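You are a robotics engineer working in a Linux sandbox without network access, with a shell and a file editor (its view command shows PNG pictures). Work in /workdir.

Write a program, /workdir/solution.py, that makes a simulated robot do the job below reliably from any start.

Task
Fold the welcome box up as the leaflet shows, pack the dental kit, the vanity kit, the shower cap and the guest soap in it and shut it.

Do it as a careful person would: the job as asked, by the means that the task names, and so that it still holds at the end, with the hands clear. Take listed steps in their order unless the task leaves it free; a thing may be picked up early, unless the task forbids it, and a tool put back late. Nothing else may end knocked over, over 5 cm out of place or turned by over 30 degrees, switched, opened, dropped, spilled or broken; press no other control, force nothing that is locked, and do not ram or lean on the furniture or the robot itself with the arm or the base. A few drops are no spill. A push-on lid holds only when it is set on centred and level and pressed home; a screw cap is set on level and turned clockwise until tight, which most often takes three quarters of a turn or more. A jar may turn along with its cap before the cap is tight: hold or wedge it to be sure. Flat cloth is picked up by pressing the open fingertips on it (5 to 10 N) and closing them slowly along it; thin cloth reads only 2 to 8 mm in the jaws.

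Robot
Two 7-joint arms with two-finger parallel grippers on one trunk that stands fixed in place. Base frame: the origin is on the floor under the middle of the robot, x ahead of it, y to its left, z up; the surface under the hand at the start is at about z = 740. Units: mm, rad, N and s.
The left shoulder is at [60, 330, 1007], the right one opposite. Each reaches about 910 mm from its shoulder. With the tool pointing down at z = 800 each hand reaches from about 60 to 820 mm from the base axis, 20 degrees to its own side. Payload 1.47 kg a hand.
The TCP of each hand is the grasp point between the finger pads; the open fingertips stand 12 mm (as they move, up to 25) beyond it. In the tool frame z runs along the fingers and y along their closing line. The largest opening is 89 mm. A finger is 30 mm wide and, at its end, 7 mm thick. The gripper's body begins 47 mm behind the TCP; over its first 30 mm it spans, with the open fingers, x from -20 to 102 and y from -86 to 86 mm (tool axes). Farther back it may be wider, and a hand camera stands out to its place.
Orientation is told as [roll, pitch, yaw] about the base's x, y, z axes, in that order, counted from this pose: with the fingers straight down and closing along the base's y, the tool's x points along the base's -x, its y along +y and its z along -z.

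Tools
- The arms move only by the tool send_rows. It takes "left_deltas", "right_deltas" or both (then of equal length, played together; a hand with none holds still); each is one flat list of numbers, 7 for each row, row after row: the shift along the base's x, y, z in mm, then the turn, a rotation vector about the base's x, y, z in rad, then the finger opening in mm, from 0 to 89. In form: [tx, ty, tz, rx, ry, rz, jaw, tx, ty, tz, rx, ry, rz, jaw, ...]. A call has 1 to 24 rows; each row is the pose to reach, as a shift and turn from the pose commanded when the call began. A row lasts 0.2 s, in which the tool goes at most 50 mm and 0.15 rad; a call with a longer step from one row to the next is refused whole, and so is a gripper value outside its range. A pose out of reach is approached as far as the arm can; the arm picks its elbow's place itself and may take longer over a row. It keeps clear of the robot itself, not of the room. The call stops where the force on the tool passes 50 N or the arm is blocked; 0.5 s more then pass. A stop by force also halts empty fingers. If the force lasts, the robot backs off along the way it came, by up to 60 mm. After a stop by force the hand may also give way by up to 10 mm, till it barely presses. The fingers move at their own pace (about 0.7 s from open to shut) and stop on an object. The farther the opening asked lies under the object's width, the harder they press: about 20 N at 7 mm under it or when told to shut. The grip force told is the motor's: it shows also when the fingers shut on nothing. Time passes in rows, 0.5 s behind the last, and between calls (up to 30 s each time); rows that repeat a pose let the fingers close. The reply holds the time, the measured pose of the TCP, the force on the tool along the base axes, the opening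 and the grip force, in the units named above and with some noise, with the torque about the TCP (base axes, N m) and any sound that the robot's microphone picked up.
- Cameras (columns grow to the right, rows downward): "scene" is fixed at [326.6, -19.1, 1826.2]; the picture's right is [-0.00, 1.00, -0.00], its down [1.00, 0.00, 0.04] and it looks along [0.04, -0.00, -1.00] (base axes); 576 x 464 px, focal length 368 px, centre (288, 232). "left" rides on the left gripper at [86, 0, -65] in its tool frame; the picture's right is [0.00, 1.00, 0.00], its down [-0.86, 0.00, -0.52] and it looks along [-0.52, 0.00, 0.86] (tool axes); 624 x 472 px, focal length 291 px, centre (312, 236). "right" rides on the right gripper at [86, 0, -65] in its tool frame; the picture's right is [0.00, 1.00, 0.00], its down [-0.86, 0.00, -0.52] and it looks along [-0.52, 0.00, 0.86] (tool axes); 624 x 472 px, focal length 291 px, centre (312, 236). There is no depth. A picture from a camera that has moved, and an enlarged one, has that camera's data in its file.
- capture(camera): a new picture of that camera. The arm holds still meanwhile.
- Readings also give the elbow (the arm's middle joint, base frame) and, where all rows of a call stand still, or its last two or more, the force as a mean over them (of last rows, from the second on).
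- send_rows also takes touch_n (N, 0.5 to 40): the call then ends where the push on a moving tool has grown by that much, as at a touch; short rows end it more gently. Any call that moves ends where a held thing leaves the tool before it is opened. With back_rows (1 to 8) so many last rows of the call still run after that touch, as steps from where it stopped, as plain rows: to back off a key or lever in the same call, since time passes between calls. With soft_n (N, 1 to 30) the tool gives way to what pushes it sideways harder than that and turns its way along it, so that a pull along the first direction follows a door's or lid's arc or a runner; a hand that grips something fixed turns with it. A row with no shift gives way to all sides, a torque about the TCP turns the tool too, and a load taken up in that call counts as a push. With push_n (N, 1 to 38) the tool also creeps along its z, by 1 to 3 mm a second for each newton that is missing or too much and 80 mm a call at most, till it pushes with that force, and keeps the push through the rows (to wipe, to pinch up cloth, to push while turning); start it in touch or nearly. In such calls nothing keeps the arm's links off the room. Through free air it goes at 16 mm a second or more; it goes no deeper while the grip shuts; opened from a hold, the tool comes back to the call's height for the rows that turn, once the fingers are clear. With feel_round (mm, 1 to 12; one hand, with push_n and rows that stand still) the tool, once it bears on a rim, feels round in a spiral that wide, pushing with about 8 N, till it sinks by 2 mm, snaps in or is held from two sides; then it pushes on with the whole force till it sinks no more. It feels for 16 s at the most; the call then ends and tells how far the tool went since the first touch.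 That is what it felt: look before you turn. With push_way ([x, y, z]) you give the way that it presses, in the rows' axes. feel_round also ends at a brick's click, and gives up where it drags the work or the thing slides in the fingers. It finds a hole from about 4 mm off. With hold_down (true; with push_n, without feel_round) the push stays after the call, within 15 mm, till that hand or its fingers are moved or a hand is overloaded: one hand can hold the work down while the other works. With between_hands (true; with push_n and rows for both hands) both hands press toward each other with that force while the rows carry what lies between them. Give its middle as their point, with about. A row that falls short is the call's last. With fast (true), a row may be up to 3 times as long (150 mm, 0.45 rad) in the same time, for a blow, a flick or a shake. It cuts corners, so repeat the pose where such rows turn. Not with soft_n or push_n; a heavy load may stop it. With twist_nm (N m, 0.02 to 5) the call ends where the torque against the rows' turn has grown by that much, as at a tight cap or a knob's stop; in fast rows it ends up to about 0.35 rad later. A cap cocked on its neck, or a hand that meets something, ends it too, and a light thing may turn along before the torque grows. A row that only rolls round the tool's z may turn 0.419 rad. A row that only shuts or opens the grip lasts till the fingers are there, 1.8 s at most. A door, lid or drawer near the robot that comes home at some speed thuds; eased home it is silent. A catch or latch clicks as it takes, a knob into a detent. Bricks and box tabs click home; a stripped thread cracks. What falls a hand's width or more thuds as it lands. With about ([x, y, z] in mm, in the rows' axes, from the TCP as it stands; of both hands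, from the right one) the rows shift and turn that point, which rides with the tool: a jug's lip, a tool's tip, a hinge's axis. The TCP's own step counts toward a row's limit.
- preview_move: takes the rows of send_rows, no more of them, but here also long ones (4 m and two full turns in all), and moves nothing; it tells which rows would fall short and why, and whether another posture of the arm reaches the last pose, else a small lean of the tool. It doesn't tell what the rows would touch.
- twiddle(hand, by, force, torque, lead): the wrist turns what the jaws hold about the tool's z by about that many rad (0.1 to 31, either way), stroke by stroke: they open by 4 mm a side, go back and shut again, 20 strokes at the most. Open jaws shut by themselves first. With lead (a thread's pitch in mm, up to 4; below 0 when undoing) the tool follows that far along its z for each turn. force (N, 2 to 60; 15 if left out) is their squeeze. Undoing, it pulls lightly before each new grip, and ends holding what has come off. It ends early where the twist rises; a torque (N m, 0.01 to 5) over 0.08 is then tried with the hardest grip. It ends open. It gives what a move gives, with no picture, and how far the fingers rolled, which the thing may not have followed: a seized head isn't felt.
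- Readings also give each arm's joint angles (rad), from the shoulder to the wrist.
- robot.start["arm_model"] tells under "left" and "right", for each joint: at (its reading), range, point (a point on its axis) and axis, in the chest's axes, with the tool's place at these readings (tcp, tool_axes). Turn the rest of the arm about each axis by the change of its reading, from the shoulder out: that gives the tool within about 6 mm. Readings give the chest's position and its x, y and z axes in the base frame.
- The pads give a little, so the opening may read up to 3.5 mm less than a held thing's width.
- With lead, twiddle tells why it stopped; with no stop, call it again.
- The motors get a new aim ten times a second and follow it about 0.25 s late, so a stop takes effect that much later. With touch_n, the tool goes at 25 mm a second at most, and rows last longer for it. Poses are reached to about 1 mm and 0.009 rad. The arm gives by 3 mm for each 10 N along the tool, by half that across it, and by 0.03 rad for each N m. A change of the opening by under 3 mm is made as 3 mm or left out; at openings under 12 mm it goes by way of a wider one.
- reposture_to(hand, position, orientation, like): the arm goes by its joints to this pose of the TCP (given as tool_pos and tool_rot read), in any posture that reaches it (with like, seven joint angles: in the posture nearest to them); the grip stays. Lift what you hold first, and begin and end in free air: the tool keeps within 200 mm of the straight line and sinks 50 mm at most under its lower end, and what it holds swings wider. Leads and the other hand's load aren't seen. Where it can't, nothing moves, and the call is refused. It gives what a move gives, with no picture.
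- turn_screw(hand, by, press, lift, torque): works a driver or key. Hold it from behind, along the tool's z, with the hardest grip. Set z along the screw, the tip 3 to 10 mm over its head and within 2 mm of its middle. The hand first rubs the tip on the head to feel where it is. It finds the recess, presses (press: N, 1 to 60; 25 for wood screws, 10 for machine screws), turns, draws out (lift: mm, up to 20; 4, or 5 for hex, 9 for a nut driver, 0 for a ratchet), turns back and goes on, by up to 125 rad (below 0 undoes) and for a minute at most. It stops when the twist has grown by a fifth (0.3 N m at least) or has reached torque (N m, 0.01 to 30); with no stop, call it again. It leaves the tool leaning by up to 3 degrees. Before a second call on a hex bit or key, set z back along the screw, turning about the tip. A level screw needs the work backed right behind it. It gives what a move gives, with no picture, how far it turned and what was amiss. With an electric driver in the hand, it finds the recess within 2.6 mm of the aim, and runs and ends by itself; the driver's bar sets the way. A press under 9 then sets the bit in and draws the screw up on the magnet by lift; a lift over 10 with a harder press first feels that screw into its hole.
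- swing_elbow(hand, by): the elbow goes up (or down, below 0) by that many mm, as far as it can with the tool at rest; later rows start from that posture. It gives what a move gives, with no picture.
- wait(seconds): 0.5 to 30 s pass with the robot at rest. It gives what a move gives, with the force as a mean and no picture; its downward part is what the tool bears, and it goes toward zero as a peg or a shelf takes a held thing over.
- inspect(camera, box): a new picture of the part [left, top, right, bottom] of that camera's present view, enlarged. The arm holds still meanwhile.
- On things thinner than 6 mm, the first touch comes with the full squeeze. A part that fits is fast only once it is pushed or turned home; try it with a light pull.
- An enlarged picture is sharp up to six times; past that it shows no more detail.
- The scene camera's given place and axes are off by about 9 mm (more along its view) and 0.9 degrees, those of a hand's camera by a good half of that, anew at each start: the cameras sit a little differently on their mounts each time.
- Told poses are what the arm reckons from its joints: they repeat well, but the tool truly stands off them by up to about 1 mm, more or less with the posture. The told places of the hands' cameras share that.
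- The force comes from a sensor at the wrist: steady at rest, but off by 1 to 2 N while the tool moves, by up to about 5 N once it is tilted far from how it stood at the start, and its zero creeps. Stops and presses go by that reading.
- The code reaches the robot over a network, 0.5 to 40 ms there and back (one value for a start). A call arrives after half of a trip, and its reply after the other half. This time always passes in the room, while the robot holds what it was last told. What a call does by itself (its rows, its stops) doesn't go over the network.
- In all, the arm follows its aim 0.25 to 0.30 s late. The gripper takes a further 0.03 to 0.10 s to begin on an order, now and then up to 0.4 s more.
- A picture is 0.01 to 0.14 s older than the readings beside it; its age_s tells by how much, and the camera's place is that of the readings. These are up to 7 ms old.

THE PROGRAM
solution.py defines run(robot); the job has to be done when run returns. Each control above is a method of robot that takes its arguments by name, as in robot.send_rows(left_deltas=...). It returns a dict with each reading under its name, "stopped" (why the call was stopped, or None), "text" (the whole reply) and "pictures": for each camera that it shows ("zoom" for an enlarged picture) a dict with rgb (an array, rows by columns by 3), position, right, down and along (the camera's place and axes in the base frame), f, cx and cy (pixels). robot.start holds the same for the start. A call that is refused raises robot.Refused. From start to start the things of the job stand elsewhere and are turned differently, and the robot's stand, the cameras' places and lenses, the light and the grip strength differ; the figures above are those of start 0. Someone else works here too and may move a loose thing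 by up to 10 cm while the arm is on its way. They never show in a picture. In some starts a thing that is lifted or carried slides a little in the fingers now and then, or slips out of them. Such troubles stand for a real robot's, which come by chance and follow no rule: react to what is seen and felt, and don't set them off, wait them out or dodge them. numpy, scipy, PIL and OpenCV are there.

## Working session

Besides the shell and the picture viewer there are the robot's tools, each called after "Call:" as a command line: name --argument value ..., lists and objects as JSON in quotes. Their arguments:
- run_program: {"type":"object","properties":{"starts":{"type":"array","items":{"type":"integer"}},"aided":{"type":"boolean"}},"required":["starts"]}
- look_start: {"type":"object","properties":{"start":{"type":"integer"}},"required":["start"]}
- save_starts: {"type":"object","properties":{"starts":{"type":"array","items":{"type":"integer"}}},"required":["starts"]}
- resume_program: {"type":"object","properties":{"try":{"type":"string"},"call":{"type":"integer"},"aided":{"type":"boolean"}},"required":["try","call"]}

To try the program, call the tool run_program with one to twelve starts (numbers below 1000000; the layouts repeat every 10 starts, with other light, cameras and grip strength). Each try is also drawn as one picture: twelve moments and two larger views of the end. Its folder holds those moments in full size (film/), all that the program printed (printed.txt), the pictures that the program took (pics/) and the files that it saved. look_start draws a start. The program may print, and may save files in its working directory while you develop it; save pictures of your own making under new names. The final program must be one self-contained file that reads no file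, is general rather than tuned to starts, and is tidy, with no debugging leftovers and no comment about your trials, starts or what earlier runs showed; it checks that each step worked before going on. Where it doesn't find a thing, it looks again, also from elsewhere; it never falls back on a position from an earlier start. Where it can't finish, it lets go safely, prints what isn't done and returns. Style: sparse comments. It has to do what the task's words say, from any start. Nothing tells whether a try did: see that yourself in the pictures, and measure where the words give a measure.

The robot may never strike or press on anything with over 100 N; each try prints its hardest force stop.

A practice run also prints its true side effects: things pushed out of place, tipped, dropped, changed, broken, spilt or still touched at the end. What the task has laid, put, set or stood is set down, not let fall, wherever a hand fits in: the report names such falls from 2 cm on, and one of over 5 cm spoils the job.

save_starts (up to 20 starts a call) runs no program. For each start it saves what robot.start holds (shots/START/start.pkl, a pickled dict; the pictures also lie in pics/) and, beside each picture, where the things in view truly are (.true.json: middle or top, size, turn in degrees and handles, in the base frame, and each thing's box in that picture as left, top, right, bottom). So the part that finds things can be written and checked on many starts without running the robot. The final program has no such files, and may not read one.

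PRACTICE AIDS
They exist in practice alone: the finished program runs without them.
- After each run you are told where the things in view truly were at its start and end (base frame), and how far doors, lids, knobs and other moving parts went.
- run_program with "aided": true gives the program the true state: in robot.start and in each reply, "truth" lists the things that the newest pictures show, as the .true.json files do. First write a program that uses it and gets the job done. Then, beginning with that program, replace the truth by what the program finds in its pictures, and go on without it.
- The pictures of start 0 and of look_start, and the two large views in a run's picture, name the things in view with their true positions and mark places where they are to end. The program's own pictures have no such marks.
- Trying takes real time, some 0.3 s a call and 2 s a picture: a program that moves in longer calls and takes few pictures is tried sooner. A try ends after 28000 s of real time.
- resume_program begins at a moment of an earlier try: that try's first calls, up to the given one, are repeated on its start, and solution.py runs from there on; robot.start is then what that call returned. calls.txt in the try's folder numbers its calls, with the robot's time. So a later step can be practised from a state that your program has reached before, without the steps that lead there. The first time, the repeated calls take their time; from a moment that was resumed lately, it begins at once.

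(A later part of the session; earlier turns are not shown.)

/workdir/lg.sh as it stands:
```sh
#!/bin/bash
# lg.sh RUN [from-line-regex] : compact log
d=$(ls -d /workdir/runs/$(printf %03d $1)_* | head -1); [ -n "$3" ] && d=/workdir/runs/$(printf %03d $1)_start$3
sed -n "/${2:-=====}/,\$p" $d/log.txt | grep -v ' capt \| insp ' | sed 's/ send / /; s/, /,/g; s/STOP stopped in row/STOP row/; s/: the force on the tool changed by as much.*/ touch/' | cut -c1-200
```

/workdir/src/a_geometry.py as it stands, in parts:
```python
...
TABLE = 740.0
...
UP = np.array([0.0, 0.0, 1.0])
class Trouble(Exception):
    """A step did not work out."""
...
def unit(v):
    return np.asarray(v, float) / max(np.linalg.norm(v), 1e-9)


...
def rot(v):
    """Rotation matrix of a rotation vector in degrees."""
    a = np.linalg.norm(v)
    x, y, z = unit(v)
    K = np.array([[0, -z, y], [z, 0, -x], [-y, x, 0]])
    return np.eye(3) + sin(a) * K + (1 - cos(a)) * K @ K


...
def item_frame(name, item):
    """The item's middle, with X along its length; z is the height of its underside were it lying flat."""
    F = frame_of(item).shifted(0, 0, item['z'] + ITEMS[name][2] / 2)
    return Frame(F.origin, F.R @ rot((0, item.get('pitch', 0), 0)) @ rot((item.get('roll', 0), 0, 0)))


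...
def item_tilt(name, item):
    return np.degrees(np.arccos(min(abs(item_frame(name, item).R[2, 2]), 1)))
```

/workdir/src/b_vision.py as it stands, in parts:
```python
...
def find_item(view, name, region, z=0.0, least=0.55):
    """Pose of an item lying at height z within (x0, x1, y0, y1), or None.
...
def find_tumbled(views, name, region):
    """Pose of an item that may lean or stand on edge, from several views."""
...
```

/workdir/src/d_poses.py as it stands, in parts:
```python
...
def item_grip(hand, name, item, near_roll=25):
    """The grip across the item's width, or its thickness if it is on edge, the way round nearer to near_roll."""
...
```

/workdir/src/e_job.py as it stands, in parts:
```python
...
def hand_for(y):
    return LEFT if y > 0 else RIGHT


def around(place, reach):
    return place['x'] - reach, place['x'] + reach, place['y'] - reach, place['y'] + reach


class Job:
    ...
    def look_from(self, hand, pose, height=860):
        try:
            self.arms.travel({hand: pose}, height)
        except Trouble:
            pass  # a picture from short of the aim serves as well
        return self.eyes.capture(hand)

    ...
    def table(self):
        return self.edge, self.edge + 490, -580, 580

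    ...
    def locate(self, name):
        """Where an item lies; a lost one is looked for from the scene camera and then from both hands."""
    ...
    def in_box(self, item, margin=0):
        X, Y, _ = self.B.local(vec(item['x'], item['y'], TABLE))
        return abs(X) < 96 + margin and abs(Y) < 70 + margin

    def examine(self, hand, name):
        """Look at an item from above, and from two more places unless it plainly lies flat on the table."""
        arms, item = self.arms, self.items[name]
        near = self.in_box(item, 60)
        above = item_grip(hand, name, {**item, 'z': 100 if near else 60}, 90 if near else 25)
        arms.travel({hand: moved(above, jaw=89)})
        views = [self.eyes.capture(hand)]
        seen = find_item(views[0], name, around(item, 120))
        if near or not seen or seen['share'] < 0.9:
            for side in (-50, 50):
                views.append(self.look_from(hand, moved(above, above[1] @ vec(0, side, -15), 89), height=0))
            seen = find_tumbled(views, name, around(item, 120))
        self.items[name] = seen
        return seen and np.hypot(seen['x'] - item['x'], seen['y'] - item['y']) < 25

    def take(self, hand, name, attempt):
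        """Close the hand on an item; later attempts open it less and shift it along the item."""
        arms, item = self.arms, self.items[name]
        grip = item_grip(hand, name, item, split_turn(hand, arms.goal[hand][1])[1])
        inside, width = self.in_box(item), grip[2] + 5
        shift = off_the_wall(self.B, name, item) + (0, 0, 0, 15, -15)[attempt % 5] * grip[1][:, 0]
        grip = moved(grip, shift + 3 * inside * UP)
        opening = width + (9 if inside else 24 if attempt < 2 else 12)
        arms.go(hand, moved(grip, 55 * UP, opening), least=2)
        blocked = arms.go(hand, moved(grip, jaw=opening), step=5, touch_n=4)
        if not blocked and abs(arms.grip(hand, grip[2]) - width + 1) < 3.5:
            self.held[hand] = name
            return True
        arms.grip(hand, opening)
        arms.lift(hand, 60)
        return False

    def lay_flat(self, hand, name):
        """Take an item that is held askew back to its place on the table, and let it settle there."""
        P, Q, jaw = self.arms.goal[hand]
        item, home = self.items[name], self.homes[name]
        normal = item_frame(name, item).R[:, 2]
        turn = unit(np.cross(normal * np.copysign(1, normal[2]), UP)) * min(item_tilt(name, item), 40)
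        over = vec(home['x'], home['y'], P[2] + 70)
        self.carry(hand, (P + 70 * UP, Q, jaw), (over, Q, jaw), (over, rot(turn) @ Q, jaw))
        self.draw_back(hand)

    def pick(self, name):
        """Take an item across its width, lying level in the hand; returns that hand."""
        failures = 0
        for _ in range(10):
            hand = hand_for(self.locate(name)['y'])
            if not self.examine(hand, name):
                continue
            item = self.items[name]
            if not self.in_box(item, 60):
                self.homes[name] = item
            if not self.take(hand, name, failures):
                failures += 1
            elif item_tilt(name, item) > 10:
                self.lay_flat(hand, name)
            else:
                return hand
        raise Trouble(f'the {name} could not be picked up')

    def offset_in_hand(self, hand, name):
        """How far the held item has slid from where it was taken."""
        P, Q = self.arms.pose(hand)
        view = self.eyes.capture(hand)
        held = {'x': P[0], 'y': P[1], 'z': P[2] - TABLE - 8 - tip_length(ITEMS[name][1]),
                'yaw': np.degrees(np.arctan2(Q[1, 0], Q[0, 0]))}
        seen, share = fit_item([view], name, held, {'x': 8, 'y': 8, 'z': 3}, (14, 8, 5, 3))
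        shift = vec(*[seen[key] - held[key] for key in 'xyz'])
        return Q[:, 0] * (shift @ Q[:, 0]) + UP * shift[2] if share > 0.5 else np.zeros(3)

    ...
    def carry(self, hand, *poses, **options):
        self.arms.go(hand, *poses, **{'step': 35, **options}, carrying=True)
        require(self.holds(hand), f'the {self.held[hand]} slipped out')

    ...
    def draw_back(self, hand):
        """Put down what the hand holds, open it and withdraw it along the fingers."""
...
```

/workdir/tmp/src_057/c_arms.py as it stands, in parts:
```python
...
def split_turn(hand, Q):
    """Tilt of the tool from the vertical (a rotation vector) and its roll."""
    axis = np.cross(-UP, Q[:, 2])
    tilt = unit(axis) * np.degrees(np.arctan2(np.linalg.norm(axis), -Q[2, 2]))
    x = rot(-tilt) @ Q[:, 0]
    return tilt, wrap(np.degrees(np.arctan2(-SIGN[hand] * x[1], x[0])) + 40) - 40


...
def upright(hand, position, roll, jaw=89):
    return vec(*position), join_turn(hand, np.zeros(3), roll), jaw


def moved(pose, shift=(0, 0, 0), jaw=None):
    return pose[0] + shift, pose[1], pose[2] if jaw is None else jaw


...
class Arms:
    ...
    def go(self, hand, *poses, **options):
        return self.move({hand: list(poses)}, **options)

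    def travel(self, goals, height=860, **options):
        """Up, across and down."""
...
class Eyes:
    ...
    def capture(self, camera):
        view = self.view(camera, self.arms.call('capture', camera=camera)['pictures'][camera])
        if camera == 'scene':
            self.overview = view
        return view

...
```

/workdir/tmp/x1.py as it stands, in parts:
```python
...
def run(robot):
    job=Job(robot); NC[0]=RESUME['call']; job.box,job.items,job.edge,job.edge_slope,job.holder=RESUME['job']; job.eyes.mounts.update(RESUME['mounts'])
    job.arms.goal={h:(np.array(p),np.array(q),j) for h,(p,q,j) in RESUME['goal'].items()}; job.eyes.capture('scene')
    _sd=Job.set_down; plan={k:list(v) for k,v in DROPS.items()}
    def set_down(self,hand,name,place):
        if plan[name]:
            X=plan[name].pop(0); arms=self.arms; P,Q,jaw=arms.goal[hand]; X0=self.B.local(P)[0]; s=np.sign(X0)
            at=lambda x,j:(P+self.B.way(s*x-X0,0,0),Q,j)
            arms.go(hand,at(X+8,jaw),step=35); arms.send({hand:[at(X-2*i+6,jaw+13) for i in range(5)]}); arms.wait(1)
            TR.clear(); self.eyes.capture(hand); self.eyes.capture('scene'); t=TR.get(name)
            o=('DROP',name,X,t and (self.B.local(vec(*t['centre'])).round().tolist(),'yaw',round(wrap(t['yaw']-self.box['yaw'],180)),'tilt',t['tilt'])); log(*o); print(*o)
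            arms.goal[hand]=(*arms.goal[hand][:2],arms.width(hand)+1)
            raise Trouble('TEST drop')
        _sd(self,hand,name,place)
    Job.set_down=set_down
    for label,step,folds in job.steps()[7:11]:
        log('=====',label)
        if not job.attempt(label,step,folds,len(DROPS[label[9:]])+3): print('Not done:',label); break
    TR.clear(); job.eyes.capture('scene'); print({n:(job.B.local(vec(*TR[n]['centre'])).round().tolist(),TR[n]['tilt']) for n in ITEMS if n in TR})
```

View /workdir/runs/058_start39/film.png

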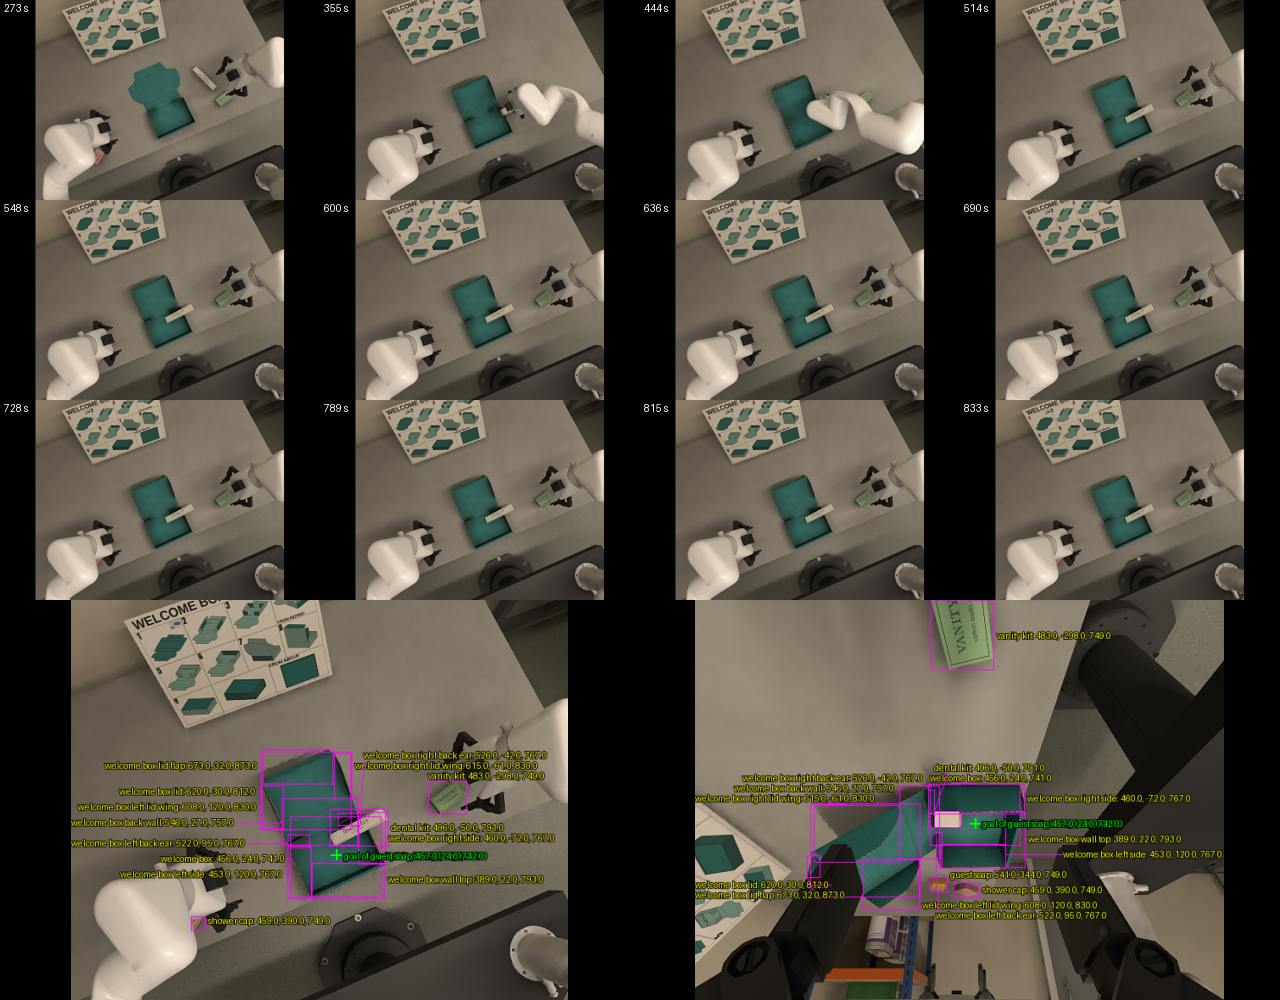

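```bash
cd /workdir && python3 - <<'E'
import re
p='src/e_job.py'; s=open(p).read()
a=s.index("    def examine(self, hand, name):"); b=s.index("    def take(self")
s=s[:a]+'''    def examine(self, hand, name):
        """Look at an item from above, and from all round unless it plainly lies flat on the table."""
        item = self.items[name]
        near = self.in_box(item, 90)
        above = item_grip(hand, name, {**item, 'z': 100 if near else 60})
        self.arms.travel({hand: moved(above, jaw=89)})
        views = [self.eyes.capture(hand)]
        seen = find_item(views[0], name, around(item, 120))
        if near or not seen or seen['share'] < 0.9:
            views += [self.look_from(hand, upright(hand, (item['x'], item['y'], 890), roll)) for roll in (-25, 45, 115)]
            seen = find_tumbled(views, name, around(item, 120))
        self.items[name] = seen
        return seen and np.hypot(seen['x'] - item['x'], seen['y'] - item['y']) < 25

'''+s[b:]
a=s.index("    def lay_flat(self"); b=s.index("    def offset_in_hand")
s=s[:a]+'''    def lay_flat(self, hand, name):
        """Take an item that is held askew back to its place on the table, and let it settle there."""
        P, Q, jaw = self.arms.goal[hand]
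        item = self.items[name]
        over, level, _ = item_grip(hand, name, {**self.homes.get(name, item), 'z': P[2] - TABLE + 40})
        normal = level @ Q.T @ item_frame(name, item).R[:, 2]
        turn = unit(np.cross(normal * np.copysign(1, normal[2]), UP)) * min(item_tilt(name, item), 40)
        self.carry(hand, (P + 70 * UP, Q, jaw), (over, level, jaw), (over, rot(turn) @ level, jaw))
        self.draw_back(hand)

    def pick(self, name):
        """Take an item across its width, lying level in the hand; returns that hand."""
        failures = 0
        for _ in range(10):
            hand = hand_for(self.locate(name)['y'])
            if not self.examine(hand, name):
                continue
            item = self.items[name]
            level = item_tilt(name, item) < 10
            if level and not self.in_box(item, 110):
                self.homes[name] = item
            if not self.take(hand, name, failures):
                failures += 1
            elif level:
                return hand
            else:
                self.lay_flat(hand, name)
        raise Trouble(f'the {name} could not be picked up')

'''+s[b:]
s=s.replace("""        grip = item_grip(hand, name, item, split_turn(hand, arms.goal[hand][1])[1])
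        inside, width""","""        grip = item_grip(hand, name, item)
        inside, width""")
s=s.replace("""        arms.go(hand, moved(grip, 55 * UP, opening), least=2)
        blocked""","""        arms.travel({hand: moved(grip, 55 * UP, opening)}, arms.goal[hand][0][2], least=2)
        blocked""")
open(p,'w').write(s)
E
sed -n '/^def item_frame/,/^def item_faces/p' src/a_geometry.py; grep -n "ITEMS = " -A6 src/a_geometry.py; cat build.py
```

```text
def item_frame(name, item):
    """The item's middle, with X along its length; z is the height of its underside were it lying flat."""
    F = frame_of(item).shifted(0, 0, item['z'] + ITEMS[name][2] / 2)
    return Frame(F.origin, F.R @ rot((0, item.get('pitch', 0), 0)) @ rot((item.get('roll', 0), 0, 0)))


def item_faces(name, item, top_only=False):
157:ITEMS = {
158-    'dental kit': (150, 30, 19),
159-    'vanity kit': (84, 42, 18),
160-    'shower cap': (66, 44, 18),
161-    'guest soap': (58, 40, 19),
162-}
163-
#!/usr/bin/env python3
# build.py final | dev [tries=N] [stop=N] [resume=RUNDIR:STEP]
import sys,glob,pickle,py_compile
src=''.join(open(f).read() for f in sorted(glob.glob('/workdir/src/[a-y]_*.py')))
if sys.argv[1]=='dev':
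    src+=open('/workdir/src/z_debug.py').read(); o=dict(a.split('=') for a in sys.argv[2:])
    if 'tries' in o: src+=f"TRIES={o['tries']}\n"
    if 'stop' in o: src+=f"STOP_AFTER={o['stop']}\n"
    if 'resume' in o:
        d,k=o['resume'].split(':'); s=pickle.load(open(f'/workdir/runs/{d}/snaps.pkl','rb'))[int(k)]; src+=f'RESUME={s!r}\n'; print('resume try',d,'call',s['call'])
    if 'extra' in o: src+=open(o['extra']).read()
open('/workdir/solution.py','w').write(src); py_compile.compile('/workdir/solution.py',doraise=True)
```

```bash
cd /workdir && (echo "DROPS={'dental kit':[150,80,45],'vanity kit':[115,90,70],'shower cap':[110,85,30,5],'guest soap':[108,88,45]}"; sed -n '2,$p' tmp/x1.py) > tmp/x2.py && sed -i 's/len(DROPS\[label\[9:\]\])+3/len(DROPS[label[9:]])+2/' tmp/x2.py && ./build.py dev resume=057_start39:7 extra=tmp/x2.py
```

```text
resume try 057_start39 call 204
```

Call:
resume_program --try "057_start39" --call 204 --aided true

```text
start 39: the program ran to its end; ended at 459 s after 85 calls; force stops 0; side effects: none; picture: runs/059_start39/film.png
truly, at the start (base frame, mm): welcome box middle [545.0, 40.0, 741.0], turned -109.0 degrees; dental kit middle [619.0, -251.0, 749.0], turned 21.0 degrees; welcome box inside top [546.0, 40.0, 742.0], turned -109.0 degrees; vanity kit middle [433.0, -168.0, 749.0], turned -75.0 degrees; shower cap middle [459.0, 390.0, 749.0], turned -52.0 degrees; guest soap middle [541.0, 344.0, 749.0], turned -100.0 degrees; welcome box right side middle [506.0, -76.0, 741.0], turned to 0.0 degrees (shut 90.0, open 0.0); welcome box right front ear middle [414.0, -45.0, 741.0], turned to -0.0 degrees (shut 90.0, open 0.0); welcome box right back ear middle [596.0, -106.0, 741.0], turned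 to 0.0 degrees (shut 90.0, open 0.0); welcome box front wall middle [454.0, 71.0, 741.0], turned to -0.0 degrees (shut 90.0, open 0.0); welcome box wall top middle [427.0, 80.0, 741.0], turned to -0.0 degrees (shut 90.0, open 0.0); welcome box inner wall middle [401.0, 89.0, 741.0], turned to -0.0 degrees (shut 90.0, open 0.0); welcome box back wall middle [635.0, 9.0, 741.0], turned to -0.0 degrees (shut 90.0, open 0.0); welcome box right lid wing middle [690.0, -128.0, 741.0], turned to 0.0 degrees (shut 90.0, open 0.0); welcome box left front ear middle [492.0, 186.0, 741.0], turned to -0.0 degrees (shut 90.0, open 0.0); welcome box lid middle [723.0, -20.0, 741.0], turned to 0.0 degrees (shut 90.0, open 0.0)
truly, at the end (base frame, mm): welcome box middle [456.0, 23.0, 741.0], turned -88.0 degrees; dental kit middle [613.0, -251.0, 749.0], turned 20.0 degrees; welcome box inside top [457.0, 23.0, 742.0], turned -88.0 degrees; vanity kit middle [483.0, -298.0, 749.0], turned -77.0 degrees; shower cap middle [459.0, 390.0, 749.0], turned -52.0 degrees; welcome box right lid wing middle [614.0, -63.0, 830.0], turned to 93.7 degrees (shut 90.0, open 0.0); welcome box left lid wing middle [608.0, 119.0, 830.0], turned to 95.7 degrees (shut 90.0, open 0.0); welcome box right back ear middle [525.0, -43.0, 767.0], turned to 90.0 degrees (shut 90.0, open 0.0); welcome box left side middle [452.0, 119.0, 767.0], turned to 89.2 degrees (shut 90.0, open 0.0); welcome box right side middle [459.0, -73.0, 767.0], turned to 89.2 degrees (shut 90.0, open 0.0); welcome box left back ear middle [522.0, 94.0, 767.0], turned to 86.3 degrees (shut 90.0, open 0.0); welcome box lid middle [620.0, 29.0, 812.0], turned to -0.6 degrees (shut 90.0, open 0.0); welcome box lid flap middle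 [673.0, 31.0, 873.0], turned to 54.2 degrees (shut 90.0, open 0.0); welcome box back wall middle [546.0, 26.0, 757.0], turned to 37.0 degrees (shut 90.0, open 0.0); welcome box wall top middle [388.0, 21.0, 793.0], turned to 89.3 degrees (shut 90.0, open 0.0); welcome box inner wall middle [391.0, 21.0, 767.0], turned to 89.9 degrees (shut 90.0, open 0.0)
truly, parts that move: welcome box right side turns from 90 (shut) to 0 (open) degrees: 0 at the start, 0 to 89.2 on the way, 89.2 at the end; welcome box right front ear turns from 90 (shut) to 0 (open) degrees: -0 at the start, -0 to 89.6 on the way, 89.6 at the end; welcome box right back ear turns from 90 (shut) to 0 (open) degrees: 0 at the start, 0 to 90.1 on the way, 90 at the end; welcome box front wall turns from 90 (shut) to 0 (open) degrees: -0 at the start, -0 to 89.5 on the way, 89.5 at the end; welcome box wall top turns from 90 (shut) to 0 (open) degrees: -0 at the start, -0 to 89.3 on the way, 89.3 at the end; welcome box inner wall turns from 90 (shut) to 0 (open) degrees: -0 at the start, -0 to 89.9 on the way, 89.9 at the end; welcome box back wall turns from 90 (shut) to 0 (open) degrees: -0 at the start, -0 to 37.2 on the way, 37 at the end; welcome box right lid wing turns from 90 (shut) to 0 (open) degrees: 0 at the start, 0 to 93.7 on the way, 93.7 at the end
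DROP dental kit 150 ([164.0, 39.0, 37.0], 'yaw', 0, 'tilt', 22)
Trying to pack the dental kit: TEST drop.
DROP dental kit 80 ([76.0, 37.0, 50.0], 'yaw', 0, 'tilt', 33)
Trying to pack the dental kit: TEST drop.
Trying to pack the dental kit: a move ended early (right hand out of reach, approached as far as the arm can).
Drawing back the right hand: a move ended early (right hand out of reach, approached as far as the arm can).
Drawing back the right hand: a move ended early (right hand out of reach, approached as far as the arm can).
Drawing back the right hand: a move ended early (right hand out of reach, approached as far as the arm can).
Drawing back the right hand: it is too low to swing away.
Not done: pack the dental kit
{'dental kit': ([281.0, 148.0, 9.0], 0), 'vanity kit': ([323.0, 17.0, 9.0], 0), 'shower cap': ([-365.0, 16.0, 9.0], 0), 'guest soap': ([-316.0, 96.0, 9.0], 0)}
```

```bash
cd /workdir && ./lg.sh 59 | cut -c1-200 | sed -n '12,90p'; tail -22 runs/059_start39/joints.txt
```

```text
217 354.6 wait set_down/wait 
DROP dental kit 150 ([164.0,39.0,37.0],'yaw',0,'tilt',22)
220 355.8 draw_back/grip |r [497,-122,843] F=[-0.2,-0.8,0.2] w=54.1 
221 356.7 let_go/draw_back |r [496,-123,923] F=[-0.2,-0.8,-0.3] w=54.1 
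222 358.0 draw_back/stand_back |r [484,-254,962] F=[0.0,-1.1,0.0] w=88.8 
223 359.0 draw_back/stand_back |l [484,254,961] F=[0.2,0.7,-0.2] w=88.3 
   OBS [455.0,24.4,-88.2] err [-0.3,1.5,-0.2] 
227 360.9 pick/examine |r [498,-122,873] F=[0.1,-0.5,0.2] w=88.8 
   ITEM dental kit right ([495.93,-134.55,93.71,0.75,0.59],[-2.1,3.4,1.7,22.0])
229 364.7 examine/look_from |r [498,-122,891] F=[-0.2,-0.7,0.3] w=88.8 
231 367.1 examine/look_from |r [498,-122,890] F=[-0.1,-0.7,0.1] w=88.8 RFE=90
233 369.5 examine/look_from |r [498,-122,891] F=[-0.1,-0.9,0.1] w=88.8 
   TUMB dental kit ([91.77,-22.56,-1.25,0.97],'tilt',23,'err',[0.0,1.0,1.0]) true (-88.0,22) 1.5s
235 372.7 pick/take |r [499,-138,857] F=[0.0,-0.7,0.2] w=54.1 
236 375.5 pick/take |r [499,-137,802] F=[0.0,-0.7,0.0] w=54.1 
237 376.8 take/grip |r [499,-137,802] F=[-0.5,-1.0,3.2] w=29.7 g=13.6 
238 381.5 lay_flat/carry |r [619,-250,875] F=[-0.6,-0.6,-0.1] w=29.7 g=13.0 
239 386.8 lay_flat/draw_back |r [620,-250,780] F=[-0.5,-0.5,-0.3] w=29.7 g=13.5 
240 388.1 lay_flat/draw_back |r [620,-250,773] F=[-0.5,-0.6,0.0] w=29.7 g=14.0  STOP row 4 (right hand) touch
241 389.2 draw_back/grip |r [620,-250,773] F=[-0.5,-0.5,0.3] w=46.0 
242 390.3 lay_flat/draw_back |r [590,-259,848] F=[-0.5,-0.6,0.1] w=46.0 
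243 394.4 draw_back/stand_back |r [486,-254,961] F=[-0.2,-1.1,-0.3] w=88.8 
244 396.3 repo unwind/swing_to
245 400.0 pick/examine |r [619,-250,833] F=[-0.1,-0.8,0.1] w=88.8 
   ITEM dental kit right ([627.69,-246.52,20.16,0.91,1.0],[-1.3,0.5,0.2,0.0])
247 401.5 pick/take |r [627,-246,828] F=[-0.1,-0.8,0.1] w=53.6 
248 404.3 pick/take |r [627,-246,772] F=[-0.2,-0.7,0.1] w=53.6 
249 405.6 take/grip |r [627,-246,772] F=[-0.4,-0.7,0.3] w=29.7 g=13.5 
250 409.2 pack/carry |r [498,-175,801] F=[-0.2,-0.9,-0.2] w=29.7 g=13.3 
   OBS [454.4,24.6,-88.1] err [-1.2,1.6,-0.1] 
253 410.6 pack/carry |r [498,-175,843] F=[-0.6,-0.6,-0.6] w=29.7 g=13.5 
254 411.9 pack/set_down |r [495,-63,842] F=[-0.2,-0.9,-0.2] w=29.7 g=13.0 
255 413.4 pack/set_down |r [495,-52,843] F=[-0.3,-0.7,0.0] w=38.0 
256 414.9 wait set_down/wait 
DROP dental kit 80 ([76.0,37.0,50.0],'yaw',0,'tilt',33)
259 416.1 draw_back/grip |r [495,-52,843] F=[-0.2,-0.8,0.1] w=54.1 
260 417.1 let_go/draw_back |r [494,-53,922] F=[-0.3,-0.7,-0.2] w=54.1 
261 418.8 draw_back/stand_back |r [484,-253,962] F=[-0.3,-0.5,0.0] w=88.8 
262 420.1 repo unwind/swing_to
263 420.8 draw_back/stand_back |l [484,254,961] F=[0.3,0.2,0.1] w=88.3 
   OBS [455.3,24.5,-88.1] err [-0.4,1.6,-0.1] 
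267 422.9 pick/examine |r [495,-52,873] F=[-0.1,-1.3,0.3] w=88.8 
   ITEM dental kit right None
269 426.8 examine/look_from |r [494,-52,890] F=[-0.5,-0.8,0.0] w=88.8 
271 429.1 examine/look_from |r [495,-52,891] F=[-0.4,-0.9,0.2] w=88.8 
273 431.5 examine/look_from |r [495,-52,890] F=[-0.3,-0.6,0.1] w=88.8 
   TUMB dental kit ([92.01,32.44,-1.0,0.86],'tilt',32,'err',[0.0,-0.0,2.0]) true (-88.0,33) 1.5s
275 434.7 pick/take |r [494,-50,874] F=[-0.2,-0.6,0.1] w=38.9 
276 437.5 pick/take |r [494,-50,819] F=[-0.2,-0.5,0.3] w=38.9 
277 438.6 take/grip |r [494,-50,819] F=[-0.3,-0.5,0.3] w=29.7 g=13.4 
278 443.6 lay_flat/carry |r [628,-246,892] F=[0.0,-1.0,-0.3] w=29.7 g=13.1 
279 448.9 lay_flat/draw_back |r [628,-246,797] F=[-0.1,-1.0,0.0] w=29.7 g=13.3 
280 451.0 lay_flat/draw_back |r [627,-246,775] F=[-0.3,-1.0,0.0] w=29.7 g=13.0  STOP row 8 (right hand) touch
281 452.1 draw_back/grip |r [627,-246,775] F=[-0.2,-1.1,0.3] w=45.5 
282 453.2 lay_flat/draw_back |r [641,-241,799] F=[-0.2,-1.0,0.1] w=45.5  NOTE right row 1 (row 1: the arm is stretched; short by 12.0 mm and 0.0 rad)
283 454.3 draw_back/grip |r [641,-241,799] F=[0.0,-1.1,0.1] w=61.6 
284 455.1 let_go/draw_back |r [641,-241,800] F=[0.1,-1.1,0.3] w=61.6  NOTE right row 1 (row 1: the arm is stretched; short by 39.0 mm and 0.0 rad)
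285 455.8 draw_back/stand_back |l [485,254,961] F=[0.3,0.3,-0.3] w=88.3 
286 456.9 draw_back/grip |r [641,-241,800] F=[0.1,-1.1,0.3] w=77.5 
287 457.7 let_go/draw_back |r [640,-240,802] F=[0.1,-1.1,0.3] w=77.5  NOTE right row 1 (row 1: the arm is stretched; short by 38.0 mm and 0.0 rad)
288 459.2 let_go/stand_back |r [638,-241,821] F=[0.1,-1.1,0.4] w=77.5  NOTE right row 1 (row 1: the arm is stretched; short by 20.0 mm and 0.0 rad)
260 draw_back r[0.9, 0.2, -0.3, 1.9, 0.1, 1.0, 2.1]
261 stand_back r[0.6, -0.2, -0.6, 2.2, 0.3, 1.0, 1.5]
262 swing_to r[0.2, -0.1, -0.2, 2.2, 0.4, 1.1, 1.4]
263 stand_back l[0.2, -0.1, -0.2, 2.2, 0.4, 1.1, 1.4]
267 examine r[0.5, 0.3, 0.1, 2.0, -0.0, 0.9, 2.1]
269 look_from r[0.3, 0.2, 0.3, 2.0, -0.1, 0.9, 0.2]
271 look_from r[0.4, 0.2, 0.1, 2.0, -0.0, 0.9, 1.4]
273 look_from r[0.6, 0.2, 0.0, 2.0, -0.0, 0.9, 2.6]
275 take r[0.5, 0.3, 0.1, 2.0, -0.0, 0.9, 2.1]
276 take r[0.5, 0.4, 0.1, 2.0, -0.0, 0.7, 2.1]
277 grip r[0.5, 0.4, 0.1, 2.0, -0.0, 0.7, 2.1]
278 carry r[0.2, 1.1, 0.1, 0.5, -0.2, 2.1, -0.2]
279 draw_back r[0.2, 1.1, 0.1, 0.8, -0.2, 1.8, -0.1]
280 draw_back r[0.2, 1.1, 0.1, 0.8, -0.2, 1.7, -0.1]
281 grip r[0.2, 1.1, 0.1, 0.8, -0.2, 1.7, -0.1]
282 draw_back r[0.2, 1.3, 0.1, 0.4, -0.2, 2.0, -0.2]
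283 grip r[0.2, 1.3, 0.1, 0.4, -0.2, 2.0, -0.2]
284 draw_back r[0.2, 1.4, 0.1, 0.4, -0.2, 2.0, -0.2]
285 stand_back l[0.2, -0.1, -0.2, 2.2, 0.4, 1.1, 1.4]
286 grip r[0.2, 1.3, 0.1, 0.4, -0.2, 2.0, -0.2]
287 draw_back r[0.2, 1.4, 0.1, 0.3, -0.2, 2.0, -0.2]
288 stand_back r[0.2, 1.4, -0.0, 0.3, -0.1, 2.0, -0.2]
```

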